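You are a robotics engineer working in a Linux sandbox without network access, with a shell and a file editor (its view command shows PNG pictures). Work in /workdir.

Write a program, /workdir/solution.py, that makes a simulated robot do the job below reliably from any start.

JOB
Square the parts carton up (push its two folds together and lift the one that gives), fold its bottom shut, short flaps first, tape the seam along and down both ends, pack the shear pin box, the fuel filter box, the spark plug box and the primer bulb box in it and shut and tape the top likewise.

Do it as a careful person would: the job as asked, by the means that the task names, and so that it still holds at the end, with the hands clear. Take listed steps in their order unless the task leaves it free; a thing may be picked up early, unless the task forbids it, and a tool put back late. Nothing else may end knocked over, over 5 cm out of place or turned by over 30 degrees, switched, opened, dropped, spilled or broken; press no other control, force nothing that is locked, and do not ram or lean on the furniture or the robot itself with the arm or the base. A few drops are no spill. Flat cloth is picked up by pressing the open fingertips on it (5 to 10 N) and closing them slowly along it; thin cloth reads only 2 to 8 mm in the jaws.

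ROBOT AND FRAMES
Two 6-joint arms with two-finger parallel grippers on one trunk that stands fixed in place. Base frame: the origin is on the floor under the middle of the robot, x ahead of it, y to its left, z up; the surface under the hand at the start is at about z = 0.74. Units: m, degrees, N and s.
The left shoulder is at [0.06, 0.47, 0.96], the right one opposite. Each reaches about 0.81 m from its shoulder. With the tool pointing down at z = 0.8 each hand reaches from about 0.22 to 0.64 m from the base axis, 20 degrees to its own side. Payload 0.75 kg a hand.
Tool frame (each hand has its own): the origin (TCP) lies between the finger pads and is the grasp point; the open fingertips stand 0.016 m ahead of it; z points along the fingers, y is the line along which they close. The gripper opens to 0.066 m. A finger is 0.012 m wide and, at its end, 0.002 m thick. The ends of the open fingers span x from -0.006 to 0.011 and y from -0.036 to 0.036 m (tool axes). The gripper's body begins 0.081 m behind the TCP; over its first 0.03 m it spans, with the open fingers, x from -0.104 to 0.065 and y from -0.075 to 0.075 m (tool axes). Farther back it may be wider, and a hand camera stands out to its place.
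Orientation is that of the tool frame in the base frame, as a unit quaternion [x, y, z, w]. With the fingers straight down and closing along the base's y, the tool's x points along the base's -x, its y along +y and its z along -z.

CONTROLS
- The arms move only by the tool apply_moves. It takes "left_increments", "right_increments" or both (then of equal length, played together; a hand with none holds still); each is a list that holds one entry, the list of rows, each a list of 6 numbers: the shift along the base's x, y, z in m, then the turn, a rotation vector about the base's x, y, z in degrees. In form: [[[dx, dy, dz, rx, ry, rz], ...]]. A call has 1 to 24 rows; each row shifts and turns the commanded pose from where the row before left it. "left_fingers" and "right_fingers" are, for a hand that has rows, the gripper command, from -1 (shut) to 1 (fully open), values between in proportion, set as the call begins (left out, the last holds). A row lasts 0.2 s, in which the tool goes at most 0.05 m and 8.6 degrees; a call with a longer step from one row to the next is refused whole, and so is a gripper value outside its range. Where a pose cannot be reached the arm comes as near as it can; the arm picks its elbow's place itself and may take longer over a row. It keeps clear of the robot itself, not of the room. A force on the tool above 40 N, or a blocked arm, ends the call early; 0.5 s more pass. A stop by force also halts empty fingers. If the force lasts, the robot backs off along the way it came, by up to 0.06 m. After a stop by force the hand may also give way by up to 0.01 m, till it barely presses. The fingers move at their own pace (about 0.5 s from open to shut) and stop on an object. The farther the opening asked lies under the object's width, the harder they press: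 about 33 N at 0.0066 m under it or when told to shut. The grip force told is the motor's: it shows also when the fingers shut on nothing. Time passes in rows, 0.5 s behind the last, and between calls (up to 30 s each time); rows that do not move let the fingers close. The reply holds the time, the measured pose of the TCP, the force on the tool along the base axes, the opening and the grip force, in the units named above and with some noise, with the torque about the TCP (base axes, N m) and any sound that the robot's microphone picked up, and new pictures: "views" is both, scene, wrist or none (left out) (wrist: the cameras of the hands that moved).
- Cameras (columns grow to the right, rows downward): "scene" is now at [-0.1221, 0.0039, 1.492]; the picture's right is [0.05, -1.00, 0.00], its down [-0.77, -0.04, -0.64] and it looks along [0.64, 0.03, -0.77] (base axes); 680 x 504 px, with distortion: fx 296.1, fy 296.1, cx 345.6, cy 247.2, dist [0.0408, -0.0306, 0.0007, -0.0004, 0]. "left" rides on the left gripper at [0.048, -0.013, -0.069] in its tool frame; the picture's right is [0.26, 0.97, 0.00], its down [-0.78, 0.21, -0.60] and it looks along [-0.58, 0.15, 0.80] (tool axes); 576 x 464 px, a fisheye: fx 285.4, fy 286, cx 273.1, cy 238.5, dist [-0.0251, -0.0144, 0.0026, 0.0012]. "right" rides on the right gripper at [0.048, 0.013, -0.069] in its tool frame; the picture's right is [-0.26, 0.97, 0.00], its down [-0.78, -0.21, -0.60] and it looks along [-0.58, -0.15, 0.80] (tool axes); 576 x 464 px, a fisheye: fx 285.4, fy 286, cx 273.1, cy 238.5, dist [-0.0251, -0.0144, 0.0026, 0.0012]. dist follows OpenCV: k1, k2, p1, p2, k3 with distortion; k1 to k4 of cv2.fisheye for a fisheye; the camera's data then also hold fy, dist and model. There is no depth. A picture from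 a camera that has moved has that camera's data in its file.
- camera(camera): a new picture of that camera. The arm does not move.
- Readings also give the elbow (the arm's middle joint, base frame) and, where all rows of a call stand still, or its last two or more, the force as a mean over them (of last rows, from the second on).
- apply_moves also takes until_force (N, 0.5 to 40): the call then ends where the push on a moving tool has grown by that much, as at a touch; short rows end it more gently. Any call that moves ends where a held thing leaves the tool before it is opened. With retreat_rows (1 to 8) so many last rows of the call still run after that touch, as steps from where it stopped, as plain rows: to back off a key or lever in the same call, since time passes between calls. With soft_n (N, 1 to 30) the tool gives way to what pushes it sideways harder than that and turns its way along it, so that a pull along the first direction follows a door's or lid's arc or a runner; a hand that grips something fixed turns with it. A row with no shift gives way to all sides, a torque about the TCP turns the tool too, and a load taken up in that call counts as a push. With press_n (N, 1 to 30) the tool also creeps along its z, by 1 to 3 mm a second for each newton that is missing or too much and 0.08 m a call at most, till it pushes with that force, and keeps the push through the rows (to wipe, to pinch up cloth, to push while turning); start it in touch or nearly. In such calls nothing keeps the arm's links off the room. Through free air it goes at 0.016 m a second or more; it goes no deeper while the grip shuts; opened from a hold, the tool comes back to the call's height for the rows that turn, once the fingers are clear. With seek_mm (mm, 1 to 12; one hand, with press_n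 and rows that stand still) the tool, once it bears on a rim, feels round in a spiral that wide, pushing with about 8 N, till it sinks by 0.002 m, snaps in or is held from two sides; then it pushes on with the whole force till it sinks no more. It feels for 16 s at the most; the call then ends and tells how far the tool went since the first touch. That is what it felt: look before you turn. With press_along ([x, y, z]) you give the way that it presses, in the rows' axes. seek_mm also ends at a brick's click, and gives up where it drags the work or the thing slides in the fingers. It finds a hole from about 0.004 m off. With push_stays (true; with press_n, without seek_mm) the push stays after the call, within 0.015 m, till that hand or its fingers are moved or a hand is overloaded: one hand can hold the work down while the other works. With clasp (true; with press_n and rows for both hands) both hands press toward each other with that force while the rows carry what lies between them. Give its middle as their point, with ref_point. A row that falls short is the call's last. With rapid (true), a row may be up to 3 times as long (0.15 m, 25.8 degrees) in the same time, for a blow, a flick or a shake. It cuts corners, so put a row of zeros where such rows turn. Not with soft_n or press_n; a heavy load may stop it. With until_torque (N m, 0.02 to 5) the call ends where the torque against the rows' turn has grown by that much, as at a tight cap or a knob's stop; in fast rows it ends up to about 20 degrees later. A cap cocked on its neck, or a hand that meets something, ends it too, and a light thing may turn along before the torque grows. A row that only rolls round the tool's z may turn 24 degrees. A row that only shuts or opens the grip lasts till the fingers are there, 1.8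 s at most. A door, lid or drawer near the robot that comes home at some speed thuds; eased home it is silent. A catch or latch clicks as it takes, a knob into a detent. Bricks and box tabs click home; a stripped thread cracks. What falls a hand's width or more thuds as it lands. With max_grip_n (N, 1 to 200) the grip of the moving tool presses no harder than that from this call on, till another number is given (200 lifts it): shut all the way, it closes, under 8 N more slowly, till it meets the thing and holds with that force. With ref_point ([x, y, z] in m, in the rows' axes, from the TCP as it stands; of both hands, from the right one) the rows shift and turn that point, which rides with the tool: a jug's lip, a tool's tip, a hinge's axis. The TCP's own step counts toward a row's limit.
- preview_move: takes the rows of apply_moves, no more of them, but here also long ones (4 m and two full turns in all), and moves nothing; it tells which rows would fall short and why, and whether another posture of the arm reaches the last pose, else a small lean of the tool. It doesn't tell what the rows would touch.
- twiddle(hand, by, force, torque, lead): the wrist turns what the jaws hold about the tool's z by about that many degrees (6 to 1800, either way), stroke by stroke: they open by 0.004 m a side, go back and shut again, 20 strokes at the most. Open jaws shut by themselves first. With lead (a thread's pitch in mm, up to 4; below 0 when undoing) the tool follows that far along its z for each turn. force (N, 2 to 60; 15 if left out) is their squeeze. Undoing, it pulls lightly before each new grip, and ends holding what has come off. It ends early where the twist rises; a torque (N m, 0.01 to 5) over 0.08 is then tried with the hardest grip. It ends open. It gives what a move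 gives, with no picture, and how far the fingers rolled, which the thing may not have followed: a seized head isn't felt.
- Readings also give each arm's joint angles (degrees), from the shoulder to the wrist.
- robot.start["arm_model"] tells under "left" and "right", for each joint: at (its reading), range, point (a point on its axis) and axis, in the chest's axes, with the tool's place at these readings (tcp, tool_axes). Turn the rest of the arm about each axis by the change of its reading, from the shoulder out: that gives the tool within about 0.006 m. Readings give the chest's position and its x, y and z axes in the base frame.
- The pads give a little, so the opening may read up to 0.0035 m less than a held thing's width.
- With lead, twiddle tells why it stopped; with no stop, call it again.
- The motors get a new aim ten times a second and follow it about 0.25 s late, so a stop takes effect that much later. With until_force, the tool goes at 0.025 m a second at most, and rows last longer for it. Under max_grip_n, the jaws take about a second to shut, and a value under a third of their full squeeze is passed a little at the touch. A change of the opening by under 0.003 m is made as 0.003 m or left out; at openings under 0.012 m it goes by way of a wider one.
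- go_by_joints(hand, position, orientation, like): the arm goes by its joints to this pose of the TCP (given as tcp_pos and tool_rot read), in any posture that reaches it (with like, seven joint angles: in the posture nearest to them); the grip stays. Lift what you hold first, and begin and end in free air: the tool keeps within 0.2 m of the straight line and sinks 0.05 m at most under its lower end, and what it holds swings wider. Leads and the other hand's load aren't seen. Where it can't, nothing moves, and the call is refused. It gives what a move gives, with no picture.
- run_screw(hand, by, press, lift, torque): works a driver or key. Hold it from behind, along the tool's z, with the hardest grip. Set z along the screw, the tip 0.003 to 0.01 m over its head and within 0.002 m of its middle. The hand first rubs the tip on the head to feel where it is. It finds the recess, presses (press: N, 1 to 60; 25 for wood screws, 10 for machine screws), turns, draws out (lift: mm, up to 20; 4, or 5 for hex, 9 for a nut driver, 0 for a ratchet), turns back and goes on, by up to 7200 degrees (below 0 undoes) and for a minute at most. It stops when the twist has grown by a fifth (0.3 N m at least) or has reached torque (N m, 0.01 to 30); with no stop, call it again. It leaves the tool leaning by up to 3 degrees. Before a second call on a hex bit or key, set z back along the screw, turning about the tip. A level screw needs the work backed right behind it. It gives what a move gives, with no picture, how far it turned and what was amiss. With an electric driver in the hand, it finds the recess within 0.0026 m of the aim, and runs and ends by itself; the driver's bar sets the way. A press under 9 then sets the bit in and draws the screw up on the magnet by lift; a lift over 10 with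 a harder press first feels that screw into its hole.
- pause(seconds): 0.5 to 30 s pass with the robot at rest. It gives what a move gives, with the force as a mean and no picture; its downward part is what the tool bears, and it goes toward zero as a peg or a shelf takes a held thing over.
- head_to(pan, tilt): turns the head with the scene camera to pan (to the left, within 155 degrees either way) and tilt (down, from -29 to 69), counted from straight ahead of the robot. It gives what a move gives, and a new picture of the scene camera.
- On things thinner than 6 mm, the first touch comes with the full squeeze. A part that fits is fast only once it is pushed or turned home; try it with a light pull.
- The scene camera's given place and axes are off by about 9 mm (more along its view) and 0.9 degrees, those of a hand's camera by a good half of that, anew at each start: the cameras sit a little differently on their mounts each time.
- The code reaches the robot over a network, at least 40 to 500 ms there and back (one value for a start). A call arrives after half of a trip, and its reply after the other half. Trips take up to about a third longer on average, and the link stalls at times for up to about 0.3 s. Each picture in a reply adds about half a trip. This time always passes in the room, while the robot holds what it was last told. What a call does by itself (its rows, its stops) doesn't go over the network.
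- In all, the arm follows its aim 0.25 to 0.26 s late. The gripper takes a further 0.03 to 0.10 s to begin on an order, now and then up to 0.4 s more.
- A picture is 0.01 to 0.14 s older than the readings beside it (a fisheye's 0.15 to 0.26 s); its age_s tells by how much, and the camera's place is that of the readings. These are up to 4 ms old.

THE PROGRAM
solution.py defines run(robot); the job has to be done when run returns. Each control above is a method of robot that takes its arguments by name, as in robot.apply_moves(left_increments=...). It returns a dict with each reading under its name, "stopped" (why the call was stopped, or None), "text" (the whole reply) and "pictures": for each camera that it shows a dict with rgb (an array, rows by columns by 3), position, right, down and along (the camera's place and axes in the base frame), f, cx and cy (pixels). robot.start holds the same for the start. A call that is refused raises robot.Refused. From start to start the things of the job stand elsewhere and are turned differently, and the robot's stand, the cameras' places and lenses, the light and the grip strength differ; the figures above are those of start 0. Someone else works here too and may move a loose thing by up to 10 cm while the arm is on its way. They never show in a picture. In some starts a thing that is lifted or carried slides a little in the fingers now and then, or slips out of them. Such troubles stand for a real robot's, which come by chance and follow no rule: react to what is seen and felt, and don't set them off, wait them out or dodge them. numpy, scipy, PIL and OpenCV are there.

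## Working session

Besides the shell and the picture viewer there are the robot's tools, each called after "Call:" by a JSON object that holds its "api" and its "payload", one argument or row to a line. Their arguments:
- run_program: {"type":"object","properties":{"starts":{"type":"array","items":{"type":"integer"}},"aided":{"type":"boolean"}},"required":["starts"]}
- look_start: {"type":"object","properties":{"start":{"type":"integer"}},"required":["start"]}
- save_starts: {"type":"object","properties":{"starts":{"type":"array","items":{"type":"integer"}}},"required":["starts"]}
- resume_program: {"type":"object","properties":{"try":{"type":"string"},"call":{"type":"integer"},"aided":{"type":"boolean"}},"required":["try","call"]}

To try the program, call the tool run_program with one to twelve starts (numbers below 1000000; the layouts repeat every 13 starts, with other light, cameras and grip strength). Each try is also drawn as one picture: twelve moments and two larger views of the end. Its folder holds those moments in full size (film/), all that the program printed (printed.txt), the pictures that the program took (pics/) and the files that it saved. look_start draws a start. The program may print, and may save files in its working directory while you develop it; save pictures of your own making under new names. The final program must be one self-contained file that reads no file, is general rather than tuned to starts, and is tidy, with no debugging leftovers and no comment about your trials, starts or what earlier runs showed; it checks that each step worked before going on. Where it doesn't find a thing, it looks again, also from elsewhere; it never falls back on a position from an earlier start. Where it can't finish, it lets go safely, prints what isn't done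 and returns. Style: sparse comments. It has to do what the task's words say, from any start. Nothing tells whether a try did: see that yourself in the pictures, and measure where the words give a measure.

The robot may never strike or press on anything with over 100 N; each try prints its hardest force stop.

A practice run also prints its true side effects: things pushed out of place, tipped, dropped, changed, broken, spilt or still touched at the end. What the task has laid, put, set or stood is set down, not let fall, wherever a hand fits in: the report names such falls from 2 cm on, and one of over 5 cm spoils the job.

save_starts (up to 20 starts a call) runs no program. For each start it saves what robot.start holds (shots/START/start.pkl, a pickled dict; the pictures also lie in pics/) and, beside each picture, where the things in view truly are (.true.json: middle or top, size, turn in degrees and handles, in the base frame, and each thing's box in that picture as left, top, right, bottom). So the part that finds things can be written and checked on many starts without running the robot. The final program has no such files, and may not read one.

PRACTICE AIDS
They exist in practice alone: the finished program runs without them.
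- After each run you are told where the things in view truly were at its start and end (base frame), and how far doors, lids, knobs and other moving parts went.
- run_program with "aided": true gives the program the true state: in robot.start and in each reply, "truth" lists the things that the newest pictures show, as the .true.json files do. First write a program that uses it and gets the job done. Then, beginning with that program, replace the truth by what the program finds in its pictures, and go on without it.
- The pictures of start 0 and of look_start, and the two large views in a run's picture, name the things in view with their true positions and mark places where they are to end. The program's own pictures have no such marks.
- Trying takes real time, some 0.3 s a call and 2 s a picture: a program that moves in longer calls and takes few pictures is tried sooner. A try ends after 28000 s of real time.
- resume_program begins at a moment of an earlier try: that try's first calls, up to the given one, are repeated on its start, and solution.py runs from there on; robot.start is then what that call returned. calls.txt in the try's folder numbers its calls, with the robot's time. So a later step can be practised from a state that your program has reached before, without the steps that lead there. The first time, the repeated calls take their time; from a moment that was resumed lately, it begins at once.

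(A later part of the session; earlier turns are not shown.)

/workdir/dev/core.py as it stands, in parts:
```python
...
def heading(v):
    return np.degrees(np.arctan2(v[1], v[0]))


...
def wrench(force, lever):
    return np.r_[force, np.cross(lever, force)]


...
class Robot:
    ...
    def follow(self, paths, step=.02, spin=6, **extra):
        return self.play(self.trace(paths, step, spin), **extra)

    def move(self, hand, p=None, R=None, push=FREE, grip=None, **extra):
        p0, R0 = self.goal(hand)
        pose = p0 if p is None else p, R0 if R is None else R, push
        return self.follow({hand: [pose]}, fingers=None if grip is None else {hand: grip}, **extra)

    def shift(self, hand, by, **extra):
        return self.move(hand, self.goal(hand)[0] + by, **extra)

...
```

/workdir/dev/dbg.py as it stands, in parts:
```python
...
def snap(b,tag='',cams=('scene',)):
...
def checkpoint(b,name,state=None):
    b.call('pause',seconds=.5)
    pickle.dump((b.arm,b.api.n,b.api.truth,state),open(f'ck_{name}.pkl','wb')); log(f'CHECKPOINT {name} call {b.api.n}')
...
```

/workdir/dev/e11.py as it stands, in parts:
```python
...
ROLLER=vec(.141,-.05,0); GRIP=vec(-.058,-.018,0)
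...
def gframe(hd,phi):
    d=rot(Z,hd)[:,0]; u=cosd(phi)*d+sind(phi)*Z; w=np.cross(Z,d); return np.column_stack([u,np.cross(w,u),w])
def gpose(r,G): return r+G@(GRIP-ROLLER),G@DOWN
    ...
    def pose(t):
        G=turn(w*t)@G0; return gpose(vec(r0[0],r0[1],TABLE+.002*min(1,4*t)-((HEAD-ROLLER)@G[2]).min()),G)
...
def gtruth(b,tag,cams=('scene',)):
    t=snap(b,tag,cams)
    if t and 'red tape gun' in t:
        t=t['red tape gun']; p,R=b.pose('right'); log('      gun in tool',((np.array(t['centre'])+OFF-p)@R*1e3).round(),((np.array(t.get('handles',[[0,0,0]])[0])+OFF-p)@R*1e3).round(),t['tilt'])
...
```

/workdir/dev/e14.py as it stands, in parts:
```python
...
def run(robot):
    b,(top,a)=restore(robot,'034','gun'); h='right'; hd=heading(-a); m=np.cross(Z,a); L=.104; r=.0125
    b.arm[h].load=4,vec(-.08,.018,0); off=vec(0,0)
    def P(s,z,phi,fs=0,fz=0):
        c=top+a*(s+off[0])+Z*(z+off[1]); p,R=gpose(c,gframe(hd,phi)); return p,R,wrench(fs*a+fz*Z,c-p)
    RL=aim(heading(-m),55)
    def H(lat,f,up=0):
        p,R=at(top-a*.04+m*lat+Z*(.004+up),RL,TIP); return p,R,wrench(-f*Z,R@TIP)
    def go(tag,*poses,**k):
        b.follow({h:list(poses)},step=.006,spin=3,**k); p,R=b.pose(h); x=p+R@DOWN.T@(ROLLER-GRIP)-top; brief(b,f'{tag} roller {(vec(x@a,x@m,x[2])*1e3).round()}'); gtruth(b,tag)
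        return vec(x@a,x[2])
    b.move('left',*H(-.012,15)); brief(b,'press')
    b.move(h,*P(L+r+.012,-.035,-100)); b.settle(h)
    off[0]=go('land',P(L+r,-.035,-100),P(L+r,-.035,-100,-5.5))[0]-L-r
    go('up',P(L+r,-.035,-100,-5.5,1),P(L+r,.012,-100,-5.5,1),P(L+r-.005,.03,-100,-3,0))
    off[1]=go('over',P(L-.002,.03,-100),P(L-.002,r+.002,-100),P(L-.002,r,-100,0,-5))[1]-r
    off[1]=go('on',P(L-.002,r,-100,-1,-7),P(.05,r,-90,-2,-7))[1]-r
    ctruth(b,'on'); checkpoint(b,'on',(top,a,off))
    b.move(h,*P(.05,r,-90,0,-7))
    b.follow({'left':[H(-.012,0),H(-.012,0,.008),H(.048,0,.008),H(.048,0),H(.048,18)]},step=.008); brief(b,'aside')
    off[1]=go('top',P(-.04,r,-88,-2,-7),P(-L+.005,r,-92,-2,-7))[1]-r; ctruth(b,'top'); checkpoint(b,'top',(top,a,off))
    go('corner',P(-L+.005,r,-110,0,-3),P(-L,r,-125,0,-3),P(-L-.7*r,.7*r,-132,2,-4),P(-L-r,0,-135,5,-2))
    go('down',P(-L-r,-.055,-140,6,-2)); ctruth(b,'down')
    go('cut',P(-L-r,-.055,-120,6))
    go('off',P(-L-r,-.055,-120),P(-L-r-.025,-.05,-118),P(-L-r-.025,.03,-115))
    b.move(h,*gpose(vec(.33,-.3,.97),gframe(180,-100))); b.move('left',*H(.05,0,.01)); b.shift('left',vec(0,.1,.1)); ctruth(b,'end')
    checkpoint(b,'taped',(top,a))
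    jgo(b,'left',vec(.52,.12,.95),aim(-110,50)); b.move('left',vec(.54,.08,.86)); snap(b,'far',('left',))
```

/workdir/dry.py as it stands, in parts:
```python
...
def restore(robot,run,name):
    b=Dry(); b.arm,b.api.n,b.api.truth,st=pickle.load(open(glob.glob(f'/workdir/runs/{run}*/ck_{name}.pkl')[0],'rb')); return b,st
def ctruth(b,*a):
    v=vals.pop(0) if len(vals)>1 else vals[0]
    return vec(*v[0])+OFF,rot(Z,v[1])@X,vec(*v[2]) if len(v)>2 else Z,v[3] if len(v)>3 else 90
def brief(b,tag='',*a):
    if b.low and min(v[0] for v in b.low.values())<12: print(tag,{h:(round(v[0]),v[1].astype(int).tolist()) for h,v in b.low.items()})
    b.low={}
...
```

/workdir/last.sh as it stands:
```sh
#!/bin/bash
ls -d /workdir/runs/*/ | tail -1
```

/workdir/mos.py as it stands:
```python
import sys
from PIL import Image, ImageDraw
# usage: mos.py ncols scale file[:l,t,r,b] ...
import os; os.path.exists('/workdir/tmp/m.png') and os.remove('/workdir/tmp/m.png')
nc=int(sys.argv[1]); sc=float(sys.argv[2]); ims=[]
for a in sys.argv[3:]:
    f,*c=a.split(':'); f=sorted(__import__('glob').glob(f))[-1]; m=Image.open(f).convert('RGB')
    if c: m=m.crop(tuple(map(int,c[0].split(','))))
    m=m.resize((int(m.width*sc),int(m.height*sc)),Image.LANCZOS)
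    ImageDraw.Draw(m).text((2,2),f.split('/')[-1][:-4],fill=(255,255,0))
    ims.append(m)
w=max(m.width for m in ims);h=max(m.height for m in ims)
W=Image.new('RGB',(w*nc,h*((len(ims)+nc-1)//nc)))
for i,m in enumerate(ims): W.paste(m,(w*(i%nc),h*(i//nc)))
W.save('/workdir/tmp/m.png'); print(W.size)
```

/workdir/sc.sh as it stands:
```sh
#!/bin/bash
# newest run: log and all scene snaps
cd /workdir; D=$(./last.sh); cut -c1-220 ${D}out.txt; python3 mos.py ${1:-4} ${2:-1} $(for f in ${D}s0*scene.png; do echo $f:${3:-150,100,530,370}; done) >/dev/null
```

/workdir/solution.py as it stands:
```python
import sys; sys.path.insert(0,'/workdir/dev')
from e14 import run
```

Call:
{"api": "resume_program", "payload": {
  "try": "034_start0",
  "call": 218,
  "aided": true
}}

```text
start 0: the program crashed; ended at 418 s after 29 calls; force stops 0; side effects: parcel right is still touched; parcel right top is still touched; parcel front bottom is still touched; parcel gun is still touched; picture: runs/038_start0/film.png
truly, at the start (base frame, m): shear pin box middle [0.334, -0.263, 0.752], turned -90.0 degrees; parts carton inside top [0.304, 0.028, 0.813], turned -89.0 degrees; fuel filter box middle [0.548, 0.179, 0.758], turned 134.0 degrees; spark plug box middle [0.325, 0.206, 0.753], turned 172.0 degrees; primer bulb box middle [0.612, -0.16, 0.756], turned -104.0 degrees; parts carton back wall middle [0.348, -0.111, 0.751], turned to 178.0 degrees (shut 90.0, open 0.0); parts carton back bottom flap middle [0.264, -0.112, 0.751], turned to 0.0 degrees (shut 90.0, open 0.0); parts carton back top flap middle [0.431, -0.11, 0.751], turned to 0.0 degrees (shut 90.0, open 0.0); parts carton left wall middle [0.346, 0.059, 0.748], turned to 2.0 degrees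 (shut 90.0, open 0.0); parts carton left bottom flap middle [0.266, 0.058, 0.748], turned to 0.0 degrees (shut 90.0, open 0.0); parts carton front bottom flap middle [0.262, 0.028, 0.742], turned to 0.0 degrees (shut 90.0, open 0.0); parts carton front top flap middle [0.43, 0.03, 0.742], turned to 0.0 degrees (shut 90.0, open 0.0); parts carton left top flap middle [0.426, 0.06, 0.748], turned to 0.0 degrees (shut 90.0, open 0.0); red tape gun middle [0.445, -0.406, 0.769], turned 10.0 degrees
truly, at the end (base frame, m): parts carton middle [0.285, 0.022, 0.859], turned 179.0 degrees; shear pin box middle [0.547, -0.242, 0.752], turned -90.0 degrees; parts carton inside top [0.284, -0.049, 0.901], turned 179.0 degrees; fuel filter box middle [0.548, 0.179, 0.758], turned 134.0 degrees; spark plug box middle [0.496, 0.326, 0.753], turned 172.0 degrees; primer bulb box middle [0.612, -0.16, 0.756], turned -104.0 degrees; parts carton front bottom flap middle [0.285, -0.013, 0.907], turned to 90.3 degrees (shut 90.0, open 0.0); parts carton back bottom flap middle [0.278, -0.085, 0.907], turned to 90.0 degrees (shut 90.0, open 0.0); red tape gun middle [0.231, -0.067, 1.009], turned 3.0 degrees; parts carton right bottom flap middle [0.215, -0.049, 0.903], turned to 90.0 degrees (shut 90.0, open 0.0); parts carton back wall middle [0.277, -0.121, 0.859], turned to 92.3 degrees (shut 90.0, open 0.0); parts carton right wall middle [0.179, -0.048, 0.859], turned to 87.7 degrees (shut 90.0, open 0.0); parts carton back top flap middle [0.277, -0.121, 0.775], turned to 0.1 degrees (shut 90.0, open 0.0)
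truly, parts that move: parts carton back wall turns from 90 (shut) to 0 (open) degrees: 178 at the start, 92.2 to 178 on the way, 92.3 at the end; parts carton back bottom flap turns from 90 (shut) to 0 (open) degrees: 0 at the start, 0 to 90.4 on the way, 90 at the end; parts carton back top flap turns from 90 (shut) to 0 (open) degrees: 0 at the start, 0 to 0.1 on the way, 0.1 at the end; parts carton left wall turns from 90 (shut) to 0 (open) degrees: 2 at the start, 2 to 87.8 on the way, 87.7 at the end; parts carton left bottom flap turns from 90 (shut) to 0 (open) degrees: 0 at the start, 0 to 90.1 on the way, 90 at the end; parts carton front bottom flap turns from 90 (shut) to 0 (open) degrees: 0 at the start, 0 to 90.3 on the way, 90.3 at the end; parts carton front top flap turns from 90 (shut) to 0 (open) degrees: 0 at the start, 0 to 0 on the way, 0 at the end; parts carton left top flap turns from 90 (shut) to 0 (open) degrees: 0 at the start, 0 to 0 on the way, 0 at the end
stopped
```

```bash
cd /workdir; ./sc.sh 4 1 | grep -v "bbf=.*bw="
```

```text
[219] press l [336 -64 929] e[0 2 2] F[ 0  1 14] w66 | r [ 490  -61 1135] e[ 3  2 -9] F[-1 -1 -4] w22
[224] land roller [112.   0. -42.] l [336 -64 929] e[0 2 2] F[-1  1 14] w66 | r [ 488  -61 1073] e[-2  1 -7] F[10  4 -5] w22
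      gun in tool [-62.  21.   2.] [32.  2.  0.] 90
  !! call 226 heard: rip, rip
[226] up roller [96.  4. 22.] l [336 -64 929] e[0 2 2] F[ 1  0 13] w66 | r [ 478  -58 1137] e[-2  5 -8] F[ 4  2 -4] w22
      gun in tool [-62.  21.   1.] [32.  3. -0.] 90
  !! call 228 heard: rip
[228] over roller [107.  -2.   7.] l [336 -64 929] e[0 2 2] F[ 0  0 13] w66 | r [ 475  -63 1122] e[ 4  0 -5] F[10  4 -1] w22
      gun in tool [-62.  21.   1.] [30.  3.  0.] 90
  !! call 230 heard: rip
[230] on roller [ 64. -10. -13.] l [336 -64 929] e[0 2 2] F[ 0  0 14] w66 | r [ 462  -67 1101] e[  8  -3 -19] F[ 6  1 -5] w25
      gun in tool [-59.  35.   1.] [29. -3. -0.] 89
      carton [371 -60 859] a [-1.   -0.03  0.  ] n [0. 0. 1.] al 87.8
CHECKPOINT on call 233
  !! call 234 heard: rip
[235] aside l [335  -5 929] e[0 1 3] F[ 2 -2 18] w66 | r [ 457  -64 1085] e[  3   0 -15] F[ 4  2 -4] w22
[237] top roller [-71. -11. -24.] l [334  -5 929] e[-1  1  2] F[ 1 -2 18] w66 | r [ 312  -74 1091] e[ 14  -6 -10] F[16  2 -3] w30
      gun in tool [-58.  51.   1.] [19. -3. -2.] 91
      carton [282 -50 859] a [-1.    0.01  0.  ] n [0. 0. 1.] al 87.6
CHECKPOINT top call 240
  !! call 241 heard: rip, rip, rip
[242] corner roller [-107.   -2.  -28.] l [333  -5 929] e[-2  1  2] F[ 1  0 18] w66 | r [ 143  -73 1042] e[5 0 2] F[ 1  2 -3] w26
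      gun in tool [-65.  43.  -2.] [20. -1. -3.] 90
  !! call 244 heard: rip
[244] down roller [-92.   3. -57.] l [333  -5 929] e[-2  1  2] F[ 1 -1 18] w66 | r [130 -72 986] e[ 7  1 12] F[-1  2  3] w29
      gun in tool [-62.  50.  -2.] [18. -1. -3.] 93
      carton [281 -50 859] a [-1.    0.01  0.  ] n [0. 0. 1.] al 87.6
  !! call 247 heard: rip | stopped in row 7 (right hand): the arm was blocked; the commanded pose is now the measured one
```

View /workdir/tmp/m.png

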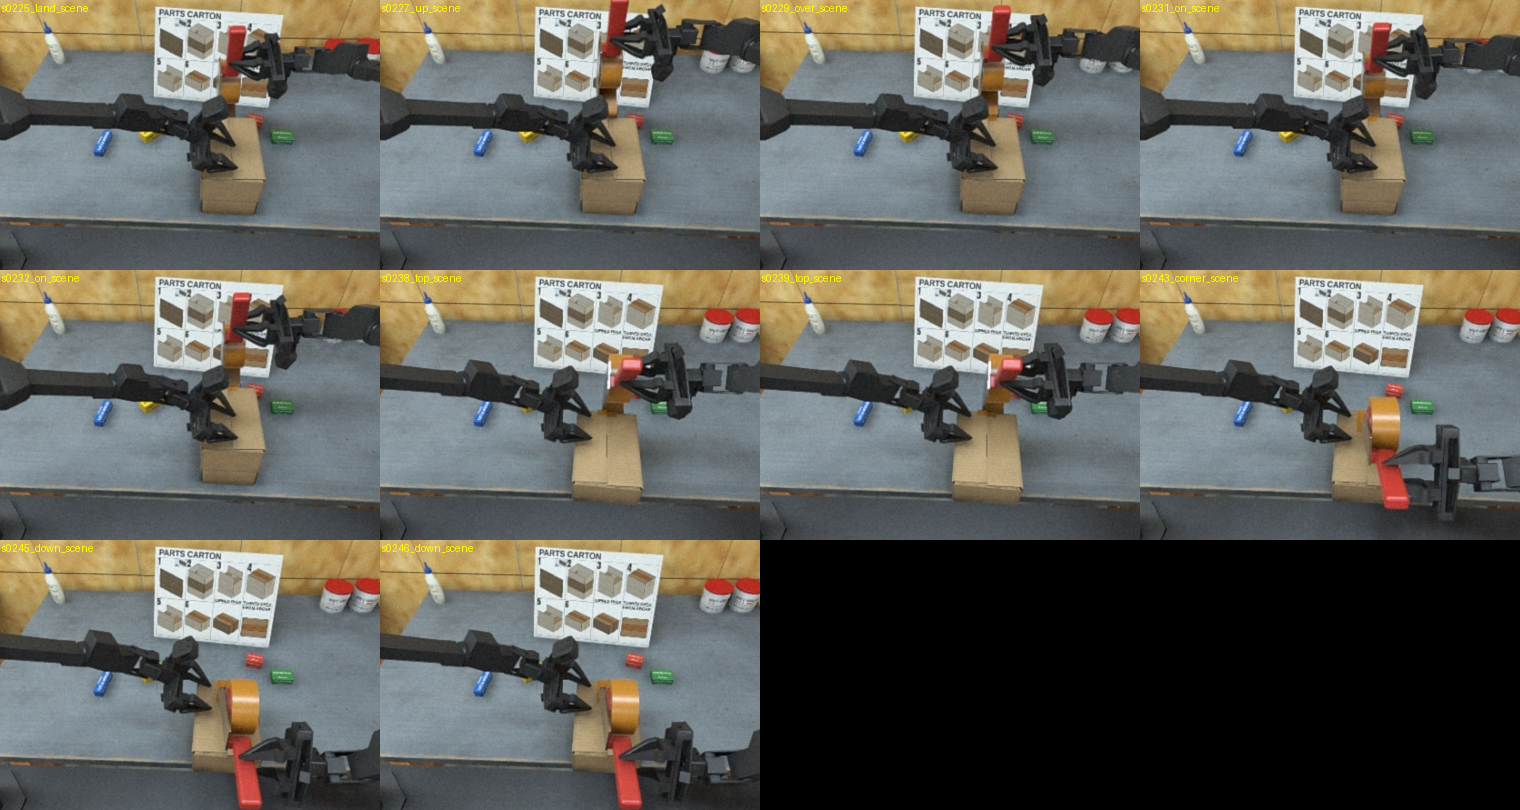

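```bash
cd /workdir; python3 - <<'E'
s=open('dev/e14.py').read()
s=s.replace("P(L+r,.012,-100,-5.5,1),P(L+r-.005,.03,-100,-3,0))","P(L+r,.018,-100,-5.5,2),P(L+r-.005,.035,-100,-3,1))")
s=s.replace("go('over',P(L-.002,.03,-100),P(L-.002,r+.002,-100),P(L-.002,r,-100,0,-5))[1]-r","go('over',P(L-.018,.035,-100,-2),P(L-.018,r+.006,-100,-2),P(L-.018,r+.004,-100,-2,-5))[1]-r")
s=s.replace("go('on',P(L-.002,r,-100,-1,-7)","go('on',P(L-.018,r,-100,-2,-7)")
open('dev/e14.py','w').write(s)
E
```

```text
(no output)
```

Call:
{"api": "resume_program", "payload": {
  "try": "034_start0",
  "call": 218,
  "aided": true
}}

```text
start 0: the program ran to its end; ended at 442 s after 40 calls; force stops 0; side effects: parcel gun is still touched; picture: runs/039_start0/film.png
truly, at the start (base frame, m): shear pin box middle [0.334, -0.263, 0.752], turned -90.0 degrees; parts carton inside top [0.304, 0.028, 0.813], turned -89.0 degrees; fuel filter box middle [0.548, 0.179, 0.758], turned 134.0 degrees; spark plug box middle [0.325, 0.206, 0.753], turned 172.0 degrees; primer bulb box middle [0.612, -0.16, 0.756], turned -104.0 degrees; parts carton back wall middle [0.348, -0.111, 0.751], turned to 178.0 degrees (shut 90.0, open 0.0); parts carton back bottom flap middle [0.264, -0.112, 0.751], turned to 0.0 degrees (shut 90.0, open 0.0); parts carton back top flap middle [0.431, -0.11, 0.751], turned to 0.0 degrees (shut 90.0, open 0.0); parts carton left wall middle [0.346, 0.059, 0.748], turned to 2.0 degrees (shut 90.0, open 0.0); parts carton left bottom flap middle [0.266, 0.058, 0.748], turned to 0.0 degrees (shut 90.0, open 0.0); parts carton front bottom flap middle [0.262, 0.028, 0.742], turned to 0.0 degrees (shut 90.0, open 0.0); parts carton front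 top flap middle [0.43, 0.03, 0.742], turned to 0.0 degrees (shut 90.0, open 0.0); parts carton left top flap middle [0.426, 0.06, 0.748], turned to 0.0 degrees (shut 90.0, open 0.0); red tape gun middle [0.445, -0.406, 0.769], turned 10.0 degrees
truly, at the end (base frame, m): parts carton middle [0.373, 0.011, 0.859], turned -177.0 degrees; shear pin box middle [0.547, -0.242, 0.752], turned -90.0 degrees; parts carton inside top [0.377, -0.06, 0.901], turned -177.0 degrees; fuel filter box middle [0.548, 0.179, 0.758], turned 134.0 degrees; spark plug box middle [0.496, 0.326, 0.753], turned 172.0 degrees; primer bulb box middle [0.612, -0.16, 0.756], turned -104.0 degrees; red tape gun middle [0.351, -0.298, 1.107], turned -13.0 degrees; parts carton left wall middle [0.476, -0.055, 0.859], turned to 87.8 degrees (shut 90.0, open 0.0); parts carton left top flap middle [0.476, -0.055, 0.779], turned to 0.0 degrees (shut 90.0, open 0.0); parts carton front top flap middle [0.373, 0.011, 0.775], turned to 0.7 degrees (shut 90.0, open 0.0); parts carton front bottom flap middle [0.375, -0.024, 0.907], turned to 90.3 degrees (shut 90.0, open 0.0); parts carton back bottom flap middle [0.374, -0.097, 0.907], turned to 90.3 degrees (shut 90.0, open 0.0); parts carton back wall middle [0.375, -0.132, 0.859], turned to 92.2 degrees (shut 90.0, open 0.0); parts carton right bottom flap middle [0.308, -0.065, 0.903], turned to 90.0 degrees (shut 90.0, open 0.0); parts carton back top flap middle [0.375, -0.132, 0.775], turned to 0.7 degrees (shut 90.0, open 0.0); leaflet middle [0.812, -0.019, 0.873], turned -96.0 degrees
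truly, parts that move: parts carton back wall turns from 90 (shut) to 0 (open) degrees: 178 at the start, 92.2 to 178 on the way, 92.2 at the end; parts carton back bottom flap turns from 90 (shut) to 0 (open) degrees: 0 at the start, 0 to 90.4 on the way, 90.3 at the end; parts carton back top flap turns from 90 (shut) to 0 (open) degrees: 0 at the start, 0 to 0.7 on the way, 0.7 at the end; parts carton left wall turns from 90 (shut) to 0 (open) degrees: 2 at the start, 2 to 87.8 on the way, 87.8 at the end; parts carton left bottom flap turns from 90 (shut) to 0 (open) degrees: 0 at the start, 0 to 90.4 on the way, 90 at the end; parts carton front bottom flap turns from 90 (shut) to 0 (open) degrees: 0 at the start, 0 to 90.3 on the way, 90.3 at the end; parts carton front top flap turns from 90 (shut) to 0 (open) degrees: 0 at the start, 0 to 0.7 on the way, 0.7 at the end; parts carton left top flap turns from 90 (shut) to 0 (open) degrees: 0 at the start, 0 to 0 on the way, 0 at the end
```

```bash
cd /workdir; ./sc.sh 4 1 | grep -v "bbf=.*bw="
```

```text
[219] press l [336 -64 929] e[0 2 2] F[ 0  1 14] w66 | r [ 490  -61 1135] e[ 3  2 -9] F[-1 -1 -4] w22
[224] land roller [112.   0. -42.] l [336 -64 929] e[0 2 2] F[-1  1 14] w66 | r [ 488  -61 1073] e[-2  1 -7] F[10  4 -5] w22
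      gun in tool [-62.  21.   2.] [32.  2.  0.] 90
  !! call 226 heard: rip, rip
[226] up roller [95.  4. 29.] l [336 -64 929] e[0 2 2] F[ 1  0 13] w66 | r [ 477  -58 1144] e[-4  5 -6] F[-5 -1 -6] w22
      gun in tool [-62.  21.   1.] [32.  3. -0.] 90
  !! call 228 heard: rip
[228] over roller [75.  4. 16.] l [336 -64 929] e[0 2 2] F[ 0  1 14] w66 | r [ 453  -61 1131] e[-2  3 -1] F[6 3 3] w22
      gun in tool [-62.  21.   1.] [32.  2.  0.] 91
  !! call 230 heard: rip
[230] on roller [37.  3. 16.] l [336 -64 929] e[0 2 2] F[ 0  1 14] w66 | r [ 452  -62 1127] e[-2  2 -1] F[8 3 5] w22
      gun in tool [-61.  20.   1.] [32.  3.  1.] 90
      carton [371 -60 859] a [-1.   -0.03  0.  ] n [0. 0. 1.] al 87.8
CHECKPOINT on call 233
[235] aside l [335  -6 929] e[0 0 3] F[ 4 -4 18] w66 | r [ 452  -62 1127] e[-2  1 -1] F[0 0 2] w22
  !! call 236 heard: rip, rip, rip
[237] top roller [-115.   -4.    0.] l [334  -6 929] e[-1  1  2] F[ 5 -4 20] w66 | r [ 294  -66 1112] e[ -4   3 -17] F[ 5  5 -4] w22
      gun in tool [-61.  19.  -1.] [33.  3. -2.] 88
      carton [371 -60 859] a [-1.   -0.03  0.  ] n [0. 0. 1.] al 87.8
CHECKPOINT top call 240
[242] corner roller [-119.   -4.  -17.] l [333  -5 929] e[-1  1  2] F[ 2 -1 19] w66 | r [ 141  -74 1060] e[ 4 -1 -4] F[-2  0 -4] w22
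      gun in tool [-63.  20.  -3.] [31.  4. -3.] 89
[244] down roller [-119.   -5.  -73.] l [333  -5 929] e[-2  1  2] F[ 2 -1 20] w66 | r [128 -74 995] e[ 5 -1 -4] F[-1  3 -5] w22
      gun in tool [-64.  20.  -3.] [30.  5. -4.] 89
      carton [371 -60 859] a [-1.   -0.03  0.  ] n [0. 0. 1.] al 87.8
[247] cut roller [-121.    4.  -62.] l [333  -5 929] e[-2  1  2] F[ 1  0 17] w66 | r [ 179  -71 1038] e[-4  0  3] F[-8  0  1] w22
      gun in tool [-62.  15.  -5.] [32.  6. -3.] 89
[249] off roller [-148.   -1.   10.] l [333  -5 929] e[-2  1  2] F[ 1  0 19] w66 | r [ 176  -71 1118] e[ 0  1 -7] F[-1  0 -6] w22
      gun in tool [-62.  15.  -5.] [32.  4. -2.] 88
  !! call 251 heard: snap
      carton [374 -60 859] a [-1.   -0.05  0.  ] n [0. 0. 1.] al 87.8
CHECKPOINT taped call 255
```

View /workdir/tmp/m.png

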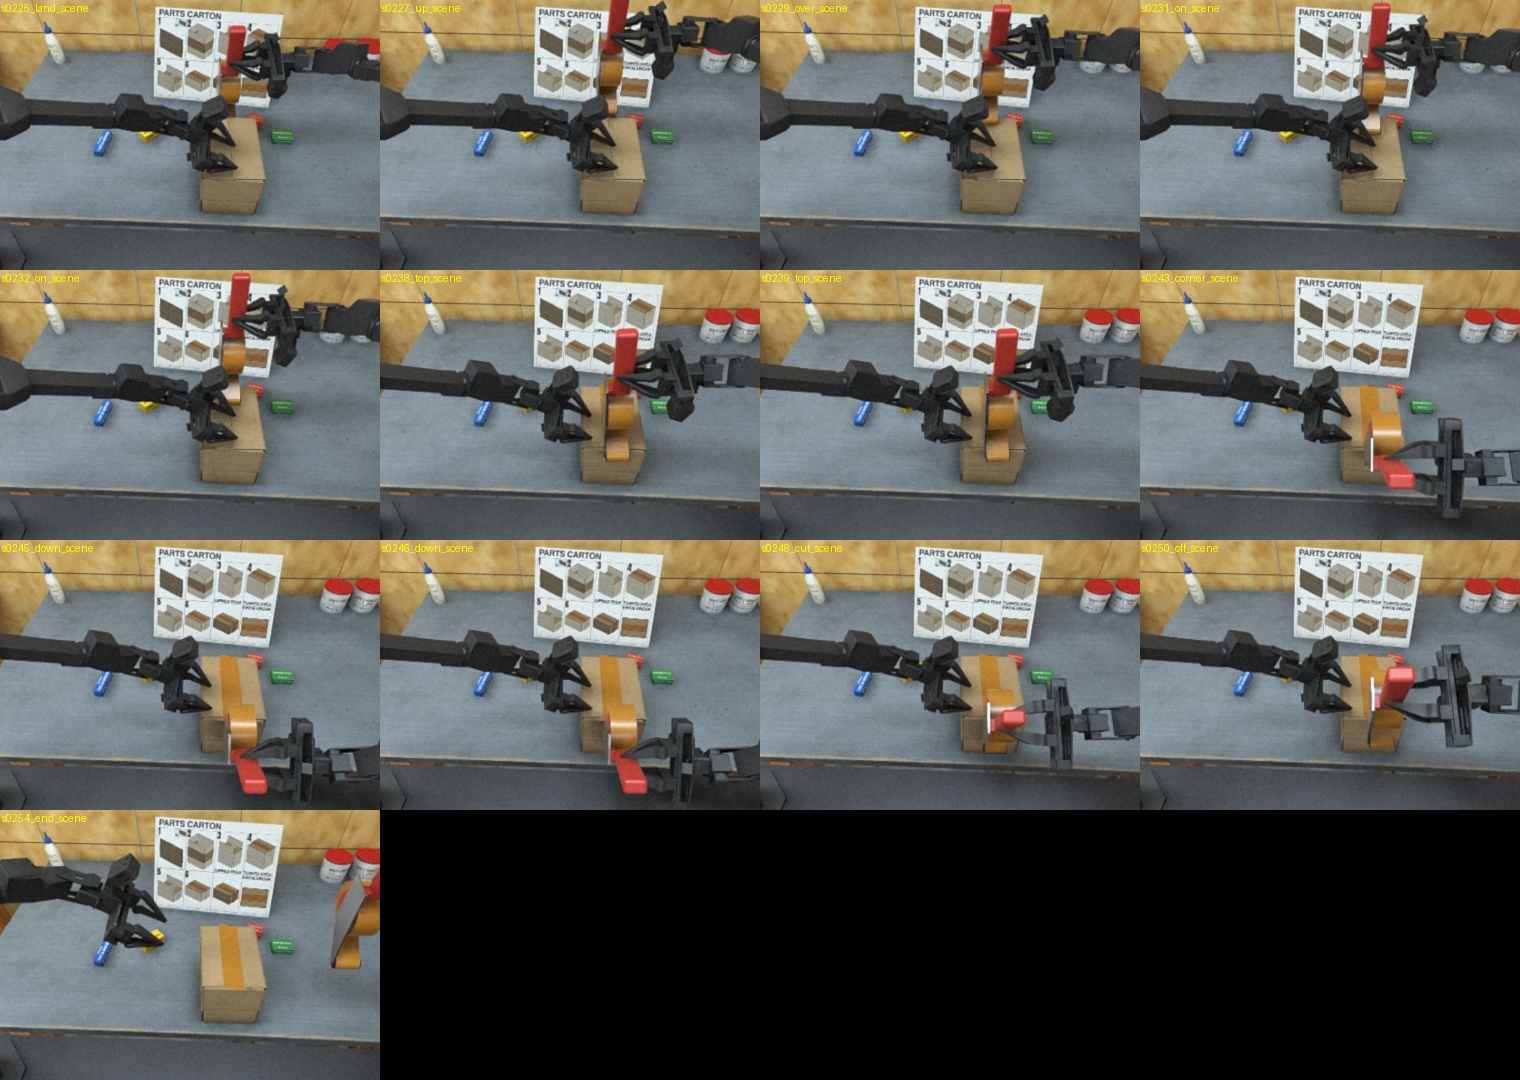

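```bash
cd /workdir; cat > dev/e15.py <<'E'
from e11 import *
def run(robot):
    b,(top,a,off)=restore(robot,'039','on'); h='right'; hd=heading(-a); m=np.cross(Z,a); L=.104; r=.0125
    def P(s,z,phi,fs=0,fz=0):
        c=top+a*(s+off[0])+Z*(z+off[1]); p,R=gpose(c,gframe(hd,phi)); return p,R,wrench(fs*a+fz*Z,c-p)
    RL=aim(heading(-m),55)
    def H(lat,f,up=0):
        p,R=at(top-a*.04+m*lat+Z*(.004+up),RL,TIP); return p,R,wrench(-f*Z,R@TIP)
    def go(tag,*poses,**k):
        b.follow({h:list(poses)},step=.006,spin=3,**k); p,R=b.pose(h); x=p+R@DOWN.T@(ROLLER-GRIP)-top; brief(b,f'{tag} roller {(vec(x@a,x@m,x[2])*1e3).round()}'); gtruth(b,tag)
        return vec(x@a,x[2])
    b.move(h,*P(.05,r,-90,0,-7))
    b.follow({'left':[H(-.012,0),H(-.012,0,.008),H(.048,0,.008),H(.048,0),H(.048,18)]},step=.008); brief(b,'aside')
    off[0]=0
    off[1]=go('top',P(-.04,r,-88,-2,-7),P(-.075,r,-92,-2,-7))[1]-r; checkpoint(b,'top',(top,a,off))
    go('lean',P(-.075,r,-105,0,-4),P(-.09,r,-120,0,-4))
    go('corner',P(-L,r,-130,0,-4),P(-L-.7*r,.7*r,-135,2,-4),P(-L-r,0,-138,3,-2),P(-L-r,-.008,-140,3,0))
    for k in range(3): off[0]=go('feel',P(-L-r,-.008,-140,7,0))[0]+L+r
    go('down',P(-L-r,-.035,-140,7,-2)); go('down',P(-L-r,-.062,-140,7,-2)); checkpoint(b,'down',(top,a,off))
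    for phi in (-130,-124,-118): go('cut',P(-L-r,-.062,phi,6))
    go('off',P(-L-r,-.06,-125),P(-L-r-.025,-.05,-122),P(-L-r-.025,.03,-115))
    b.move(h,*gpose(vec(.33,-.3,.97),gframe(180,-100))); b.move('left',*H(.05,0,.01)); b.shift('left',vec(0,.1,.1)); ctruth(b,'end')
    checkpoint(b,'taped',(top,a))
    jgo(b,'left',vec(.52,.12,.95),aim(-110,50)); b.move('left',vec(.54,.08,.86)); snap(b,'far',('left',))
E
sed -i 's/from e[0-9a-z]* import/from e15 import/' solution.py
```

```text
(no output)
```

Call:
{"api": "resume_program", "payload": {
  "try": "039_start0",
  "call": 233,
  "aided": true
}}

```text
start 0: the program ran to its end; ended at 456 s after 38 calls; force stops 0; side effects: parcel gun is still touched; picture: runs/040_start0/film.png
truly, at the start (base frame, m): shear pin box middle [0.334, -0.263, 0.752], turned -90.0 degrees; parts carton inside top [0.304, 0.028, 0.813], turned -89.0 degrees; fuel filter box middle [0.548, 0.179, 0.758], turned 134.0 degrees; spark plug box middle [0.325, 0.206, 0.753], turned 172.0 degrees; primer bulb box middle [0.612, -0.16, 0.756], turned -104.0 degrees; parts carton back wall middle [0.348, -0.111, 0.751], turned to 178.0 degrees (shut 90.0, open 0.0); parts carton back bottom flap middle [0.264, -0.112, 0.751], turned to 0.0 degrees (shut 90.0, open 0.0); parts carton back top flap middle [0.431, -0.11, 0.751], turned to 0.0 degrees (shut 90.0, open 0.0); parts carton left wall middle [0.346, 0.059, 0.748], turned to 2.0 degrees (shut 90.0, open 0.0); parts carton left bottom flap middle [0.266, 0.058, 0.748], turned to 0.0 degrees (shut 90.0, open 0.0); parts carton front bottom flap middle [0.262, 0.028, 0.742], turned to 0.0 degrees (shut 90.0, open 0.0); parts carton front top flap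 middle [0.43, 0.03, 0.742], turned to 0.0 degrees (shut 90.0, open 0.0); parts carton left top flap middle [0.426, 0.06, 0.748], turned to 0.0 degrees (shut 90.0, open 0.0); red tape gun middle [0.445, -0.406, 0.769], turned 10.0 degrees
truly, at the end (base frame, m): parts carton middle [0.371, 0.011, 0.859], turned -178.0 degrees; shear pin box middle [0.547, -0.242, 0.752], turned -90.0 degrees; parts carton inside top [0.374, -0.061, 0.901], turned -178.0 degrees; fuel filter box middle [0.548, 0.179, 0.758], turned 134.0 degrees; spark plug box middle [0.496, 0.326, 0.753], turned 172.0 degrees; primer bulb box middle [0.612, -0.16, 0.756], turned -104.0 degrees; red tape gun middle [0.355, -0.297, 1.107], turned 3.0 degrees; parts carton left wall middle [0.473, -0.057, 0.859], turned to 87.8 degrees (shut 90.0, open 0.0); parts carton left top flap middle [0.473, -0.057, 0.779], turned to 0.0 degrees (shut 90.0, open 0.0); parts carton front top flap middle [0.371, 0.01, 0.775], turned to 1.1 degrees (shut 90.0, open 0.0); parts carton front bottom flap middle [0.373, -0.024, 0.907], turned to 90.3 degrees (shut 90.0, open 0.0); parts carton back bottom flap middle [0.37, -0.097, 0.907], turned to 90.3 degrees (shut 90.0, open 0.0); parts carton back wall middle [0.371, -0.133, 0.859], turned to 92.2 degrees (shut 90.0, open 0.0); parts carton right bottom flap middle [0.305, -0.064, 0.903], turned to 90.0 degrees (shut 90.0, open 0.0); parts carton back top flap middle [0.371, -0.132, 0.775], turned to 0.7 degrees (shut 90.0, open 0.0); leaflet middle [0.812, -0.019, 0.873], turned -96.0 degrees
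truly, parts that move: parts carton back wall turns from 90 (shut) to 0 (open) degrees: 178 at the start, 92.2 to 178 on the way, 92.2 at the end; parts carton back bottom flap turns from 90 (shut) to 0 (open) degrees: 0 at the start, 0 to 90.4 on the way, 90.3 at the end; parts carton back top flap turns from 90 (shut) to 0 (open) degrees: 0 at the start, 0 to 0.7 on the way, 0.7 at the end; parts carton left wall turns from 90 (shut) to 0 (open) degrees: 2 at the start, 2 to 87.8 on the way, 87.8 at the end; parts carton left bottom flap turns from 90 (shut) to 0 (open) degrees: 0 at the start, 0 to 90.4 on the way, 90 at the end; parts carton front bottom flap turns from 90 (shut) to 0 (open) degrees: 0 at the start, 0 to 90.3 on the way, 90.3 at the end; parts carton front top flap turns from 90 (shut) to 0 (open) degrees: 0 at the start, 0 to 1.1 on the way, 1.1 at the end; parts carton left top flap turns from 90 (shut) to 0 (open) degrees: 0 at the start, 0 to 0 on the way, 0 at the end
```

```bash
cd /workdir; D=$(./last.sh); cut -c1-200 $D/out.txt | grep -v "bbf=.*bw=\|gun in"; python3 mos.py 2 2 $D/s*end_scene.png:270,170,500,370 $D/s*far_left.png:150,100,450,330
```

```text
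[235] aside l [334  -6 929] e[0 0 2] F[ 4 -3 18] w66 | r [ 452  -62 1127] e[-2  1 -1] F[0 1 4] w22
  !! call 236 heard: rip, rip, rip, rip
[237] top roller [-82.  -1.  15.] l [334  -5 929] e[-1  1  2] F[ 2 -2 18] w66 | r [ 324  -68 1128] e[-2 -1 -2] F[3 1 4] w22
CHECKPOINT top call 239
  !! call 240 heard: rip, rip
[240] lean roller [-87.  -1.  14.] l [333  -5 929] e[-1  1  2] F[ 2 -2 19] w66 | r [ 215  -71 1115] e[ 0  0 -1] F[1 0 1] w22
[242] corner roller [-104.    2.   11.] l [333  -5 929] e[-1  1  2] F[ 1 -1 18] w66 | r [ 129  -74 1066] e[1 0 6] F[-3  0  2] w22
[244] feel roller [-99.  -0.  11.] l [333  -5 929] e[-1  1  2] F[ 1 -1 19] w66 | r [ 133  -74 1064] e[4 0 4] F[ 0  2 -2] w22
  !! call 246 heard: rip
[246] feel roller [-80.  -2.  11.] l [333  -5 929] e[-2  1  2] F[ 1  0 18] w66 | r [ 152  -74 1065] e[ 7 -1  5] F[ 2  0 -2] w22
  !! call 248 heard: rip
[248] feel roller [-60.  -3.  11.] l [333  -5 929] e[-2  1  2] F[ 1 -1 18] w66 | r [ 171  -74 1064] e[ 6 -2  4] F[ 0 -1 -1] w22
  !! call 250 heard: rip
[250] down roller [-38.  -1. -10.] l [333  -5 929] e[-2  1  2] F[ 0  0 18] w66 | r [ 190  -73 1040] e[ 6 -1  7] F[-1  1  1] w23
  !! call 252 heard: rip
[252] down roller [-33.  -3. -33.] l [333  -5 929] e[-2  1  2] F[ 1  0 18] w66 | r [ 193  -73 1015] e[ 8 -2  9] F[ 1 -1  4] w25
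CHECKPOINT down call 254
  !! call 255 heard: rip
[255] cut roller [-28.   3. -28.] l [333  -5 929] e[-2  2  2] F[ 0 -1 18] w66 | r [ 219  -72 1041] e[ 6 -1 14] F[-1 -1  3] w25
  !! call 257 heard: rip
[257] cut roller [-24.   3. -25.] l [333  -5 929] e[-2  2  2] F[ 0 -2 18] w66 | r [ 237  -72 1054] e[ 5 -2 17] F[-2 -2  8] w26
[259] cut roller [-21.   3. -26.] l [333  -5 929] e[-2  2  2] F[ 0  0 17] w66 | r [ 256  -72 1062] e[ 4 -2 17] F[-3  0  7] w26
  !! call 261 heard: rip, rip
[262] off roller [-87.  -3.  25.] l [333  -5 929] e[-2  2  2] F[ 0  0 17] w66 | r [ 237  -70 1133] e[ 0  0 -7] F[ 1  2 -5] w22
  !! call 264 heard: snap
      carton [371 -60 859] a [-1.   -0.03  0.  ] n [0. 0. 1.] al 87.8
CHECKPOINT taped call 268
(1200, 460)
```

View /workdir/tmp/m.png

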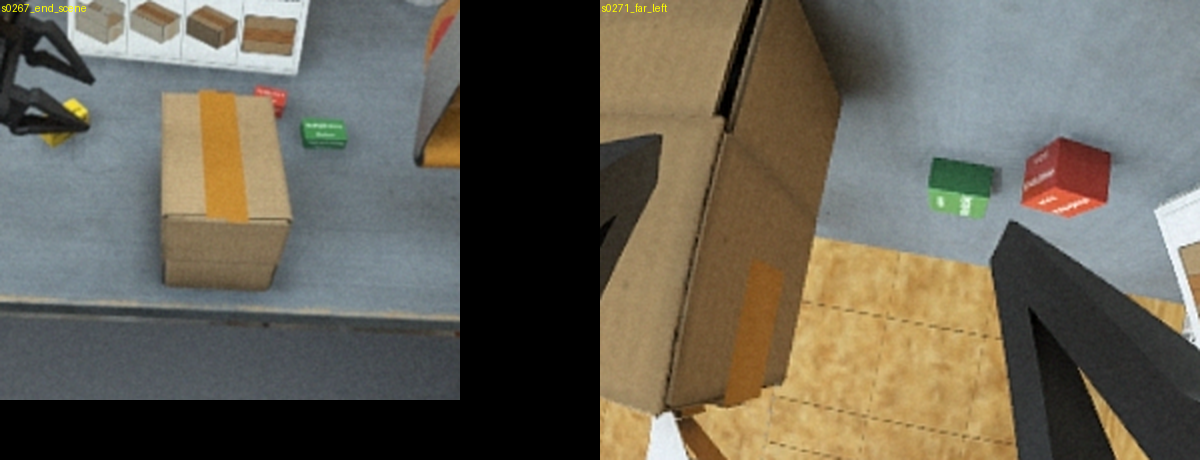

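```bash
cd /workdir; python3 - <<'E'
s=open('dev/e15.py').read()
s=s.replace("restore(robot,'039','on')","restore(robot,'040','top')")
i=s.index("    b.move(h,*P(.05"); j=s.index("    go('lean'")
s=s[:i]+s[j:]
s=s.replace("go('corner',P(-L,r,-130,0,-4),P(-L-.7*r,.7*r,-135,2,-4),P(-L-r,0,-138,3,-2),P(-L-r,-.008,-140,3,0))","go('corner',P(-L,r,-130,-1,-5),P(-L-r,r-.002,-135,-2,-3),P(-L-r-.008,0,-138,0,-1),P(-L-r-.006,-.01,-140,0,-1))")
s=s.replace("P(-L-r,-.008,-140,7,0)","P(-L-r,-.01,-140,7,0)")
open('dev/e15.py','w').write(s)
E
```

```text
(no output)
```

Call:
{"api": "resume_program", "payload": {
  "try": "040_start0",
  "call": 239,
  "aided": true
}}

```text
start 0: the program ran to its end; ended at 456 s after 32 calls; force stops 0; side effects: parcel gun is still touched; picture: runs/041_start0/film.png
truly, at the start (base frame, m): shear pin box middle [0.334, -0.263, 0.752], turned -90.0 degrees; parts carton inside top [0.304, 0.028, 0.813], turned -89.0 degrees; fuel filter box middle [0.548, 0.179, 0.758], turned 134.0 degrees; spark plug box middle [0.325, 0.206, 0.753], turned 172.0 degrees; primer bulb box middle [0.612, -0.16, 0.756], turned -104.0 degrees; parts carton back wall middle [0.348, -0.111, 0.751], turned to 178.0 degrees (shut 90.0, open 0.0); parts carton back bottom flap middle [0.264, -0.112, 0.751], turned to 0.0 degrees (shut 90.0, open 0.0); parts carton back top flap middle [0.431, -0.11, 0.751], turned to 0.0 degrees (shut 90.0, open 0.0); parts carton left wall middle [0.346, 0.059, 0.748], turned to 2.0 degrees (shut 90.0, open 0.0); parts carton left bottom flap middle [0.266, 0.058, 0.748], turned to 0.0 degrees (shut 90.0, open 0.0); parts carton front bottom flap middle [0.262, 0.028, 0.742], turned to 0.0 degrees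 (shut 90.0, open 0.0); parts carton front top flap middle [0.43, 0.03, 0.742], turned to 0.0 degrees (shut 90.0, open 0.0); parts carton left top flap middle [0.426, 0.06, 0.748], turned to 0.0 degrees (shut 90.0, open 0.0); red tape gun middle [0.445, -0.406, 0.769], turned 10.0 degrees
truly, at the end (base frame, m): parts carton middle [0.379, 0.012, 0.859], turned -176.0 degrees; shear pin box middle [0.547, -0.242, 0.752], turned -90.0 degrees; parts carton inside top [0.384, -0.059, 0.901], turned -176.0 degrees; fuel filter box middle [0.548, 0.179, 0.758], turned 134.0 degrees; spark plug box middle [0.496, 0.326, 0.753], turned 172.0 degrees; primer bulb box middle [0.612, -0.16, 0.756], turned -104.0 degrees; red tape gun middle [0.348, -0.297, 1.104], turned -2.0 degrees; parts carton left wall middle [0.483, -0.052, 0.859], turned to 87.8 degrees (shut 90.0, open 0.0); parts carton left top flap middle [0.483, -0.052, 0.779], turned to 0.0 degrees (shut 90.0, open 0.0); parts carton front top flap middle [0.379, 0.012, 0.775], turned to 1.1 degrees (shut 90.0, open 0.0); parts carton front bottom flap middle [0.381, -0.023, 0.907], turned to 90.3 degrees (shut 90.0, open 0.0); parts carton back bottom flap middle [0.382, -0.096, 0.907], turned to 90.3 degrees (shut 90.0, open 0.0); parts carton back wall middle [0.384, -0.131, 0.859], turned to 92.2 degrees (shut 90.0, open 0.0); parts carton right bottom flap middle [0.316, -0.066, 0.903], turned to 90.0 degrees (shut 90.0, open 0.0); parts carton back top flap middle [0.384, -0.131, 0.775], turned to 0.9 degrees (shut 90.0, open 0.0); leaflet middle [0.812, -0.019, 0.873], turned -96.0 degrees
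truly, parts that move: parts carton back wall turns from 90 (shut) to 0 (open) degrees: 178 at the start, 92.2 to 178 on the way, 92.2 at the end; parts carton back bottom flap turns from 90 (shut) to 0 (open) degrees: 0 at the start, 0 to 90.4 on the way, 90.3 at the end; parts carton back top flap turns from 90 (shut) to 0 (open) degrees: 0 at the start, 0 to 0.9 on the way, 0.9 at the end; parts carton left wall turns from 90 (shut) to 0 (open) degrees: 2 at the start, 2 to 87.8 on the way, 87.8 at the end; parts carton left bottom flap turns from 90 (shut) to 0 (open) degrees: 0 at the start, 0 to 0 on the way, 0 at the end; parts carton front bottom flap turns from 90 (shut) to 0 (open) degrees: 0 at the start, 0 to 90.3 on the way, 90.3 at the end; parts carton front top flap turns from 90 (shut) to 0 (open) degrees: 0 at the start, 0 to 1.3 on the way, 1.1 at the end; parts carton left top flap turns from 90 (shut) to 0 (open) degrees: 0 at the start, 0 to 0 on the way, 0 at the end
```

```bash
cd /workdir; D=$(./last.sh); cut -c1-200 $D/out.txt | grep -v "bbf=.*bw=\|gun in"; python3 mos.py 2 2 $D/s*end_scene.png:270,170,500,370 $D/s*far_left.png:150,100,450,330
```

```text
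  !! call 240 heard: rip, rip
[240] lean roller [-87.  -1.  14.] l [333  -5 929] e[-1  1  2] F[ 3 -1 19] w66 | r [ 215  -71 1115] e[ 0  0 -1] F[0 0 0] w22
[242] corner roller [-124.   -2.  -14.] l [333  -5 929] e[-1  1  2] F[ 1 -1 18] w66 | r [ 123  -74 1054] e[ 1  0 -4] F[ 2  2 -5] w22
[244] feel roller [-112.   -4.  -10.] l [333  -5 929] e[-1  1  2] F[ 1  0 18] w66 | r [ 131  -74 1055] e[ 3 -1 -3] F[-4 -4 -3] w22
[246] feel roller [-107.   -3.  -10.] l [333  -5 929] e[-2  1  2] F[ 1  0 19] w66 | r [ 136  -74 1055] e[ 4 -1 -3] F[-4 -2 -7] w23
[248] feel roller [-103.   -3.   -9.] l [333  -5 929] e[-2  1  2] F[ 1 -2 19] w66 | r [ 140  -74 1056] e[ 3 -1 -2] F[-3 -3 -7] w23
  !! call 250 heard: snap
[250] down roller [-101.   -4.  -37.] l [333  -5 929] e[-2  1  2] F[ 0  0 19] w66 | r [ 146  -74 1030] e[ 4 -1 -3] F[-5  1 -1] w23
[252] down roller [-101.   -2.  -59.] l [333  -5 929] e[-2  1  2] F[ 0  0 18] w66 | r [ 142  -74 1006] e[ 1 -1  0] F[-7  0 -1] w23
CHECKPOINT down call 254
[255] cut roller [-105.    2.  -57.] l [333  -5 929] e[-2  1  2] F[ 0  0 18] w66 | r [ 166  -72 1029] e[-4  0  2] F[-9 -3  0] w23
[257] cut roller [-105.    5.  -54.] l [333  -5 929] e[-2  1  2] F[ 0  0 18] w66 | r [ 183  -71 1041] e[-6  1  5] F[-11  -2   0] w24
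[259] cut roller [-104.    6.  -52.] l [333  -5 929] e[-2  2  2] F[ 0  0 18] w66 | r [ 203  -70 1050] e[-6  1  6] F[-9  1  0] w24
[262] off roller [-130.   -3.   24.] l [333  -5 929] e[-2  2  2] F[ 1  0 19] w66 | r [ 193  -71 1132] e[ 0  0 -7] F[ 1  1 -7] w24
      carton [382 -60 859] a [-1.   -0.07  0.  ] n [0. 0. 1.] al 87.8
CHECKPOINT taped call 268
(1200, 460)
```

View /workdir/tmp/m.png

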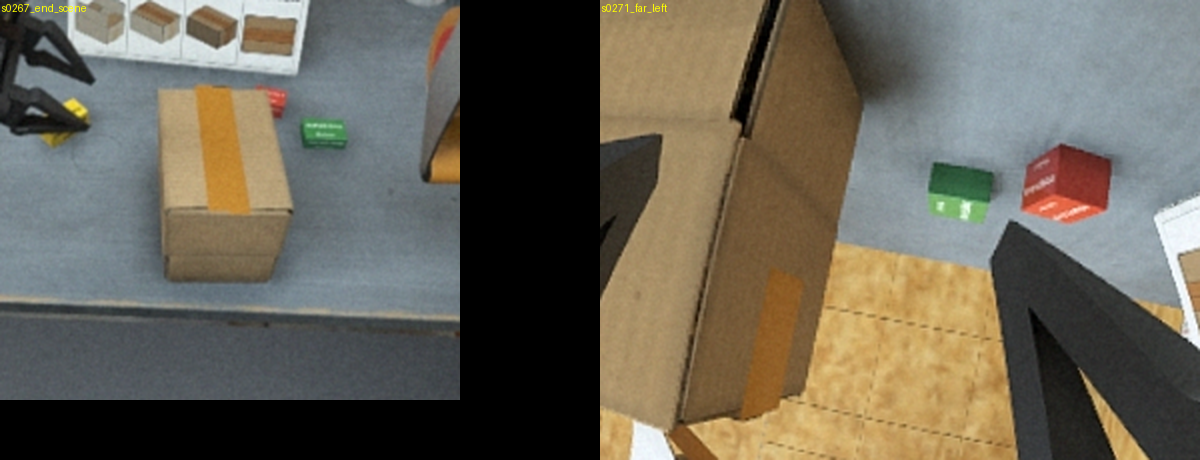

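```bash
cd /workdir; D=$(./last.sh); grep "gun in\|roller" $D/out.txt | cut -c1-60; python3 mos.py 4 2 $(for f in $D/s0*_{corner,feel,down,cut}_scene.png; do echo $f:300,220,490,420; done | sort); ls $D/film; cat $D/calls.txt | tail -5
```

```text
[240] lean roller [-87.  -1.  14.] l [333  -5 929] e[-1  1  
      gun in tool [-62.  20.  -2.] [32.  4. -3.] 90
[242] corner roller [-124.   -2.  -14.] l [333  -5 929] e[-1
      gun in tool [-63.  22.  -4.] [31.  4. -4.] 89
[244] feel roller [-112.   -4.  -10.] l [333  -5 929] e[-1  
      gun in tool [-64.  17.  -3.] [30.  5. -4.] 89
[246] feel roller [-107.   -3.  -10.] l [333  -5 929] e[-2  
      gun in tool [-65.  14.  -3.] [29.  7. -4.] 89
[248] feel roller [-103.   -3.   -9.] l [333  -5 929] e[-2  
      gun in tool [-66.  13.  -3.] [29.  7. -4.] 90
[250] down roller [-101.   -4.  -37.] l [333  -5 929] e[-2  
      gun in tool [-65.  13.  -4.] [29.  7. -3.] 89
[252] down roller [-101.   -2.  -59.] l [333  -5 929] e[-2  
      gun in tool [-65.  12.  -4.] [30.  6. -3.] 89
[255] cut roller [-105.    2.  -57.] l [333  -5 929] e[-2  1
      gun in tool [-65.  12.  -4.] [30.  7. -2.] 90
[257] cut roller [-105.    5.  -54.] l [333  -5 929] e[-2  1
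      gun in tool [-65.  10.  -5.] [31.  7. -2.] 90
[259] cut roller [-104.    6.  -52.] l [333  -5 929] e[-2  2
      gun in tool [-64.  10.  -5.] [31.  7. -2.] 90
[262] off roller [-130.   -3.   24.] l [333  -5 929] e[-2  2
      gun in tool [-65.   9.  -5.] [31.  7. -3.] 88
(1520, 1200)
00_387s.png
01_407s.png
02_413s.png
03_415s.png
04_417s.png
05_419s.png
06_424s.png
07_428s.png
08_430s.png
09_432s.png
10_448s.png
11_456s.png
267 448.2 s camera
268 449.7 s pause
269 453.1 s apply_moves
270 455.3 s apply_moves
271 455.5 s camera
```

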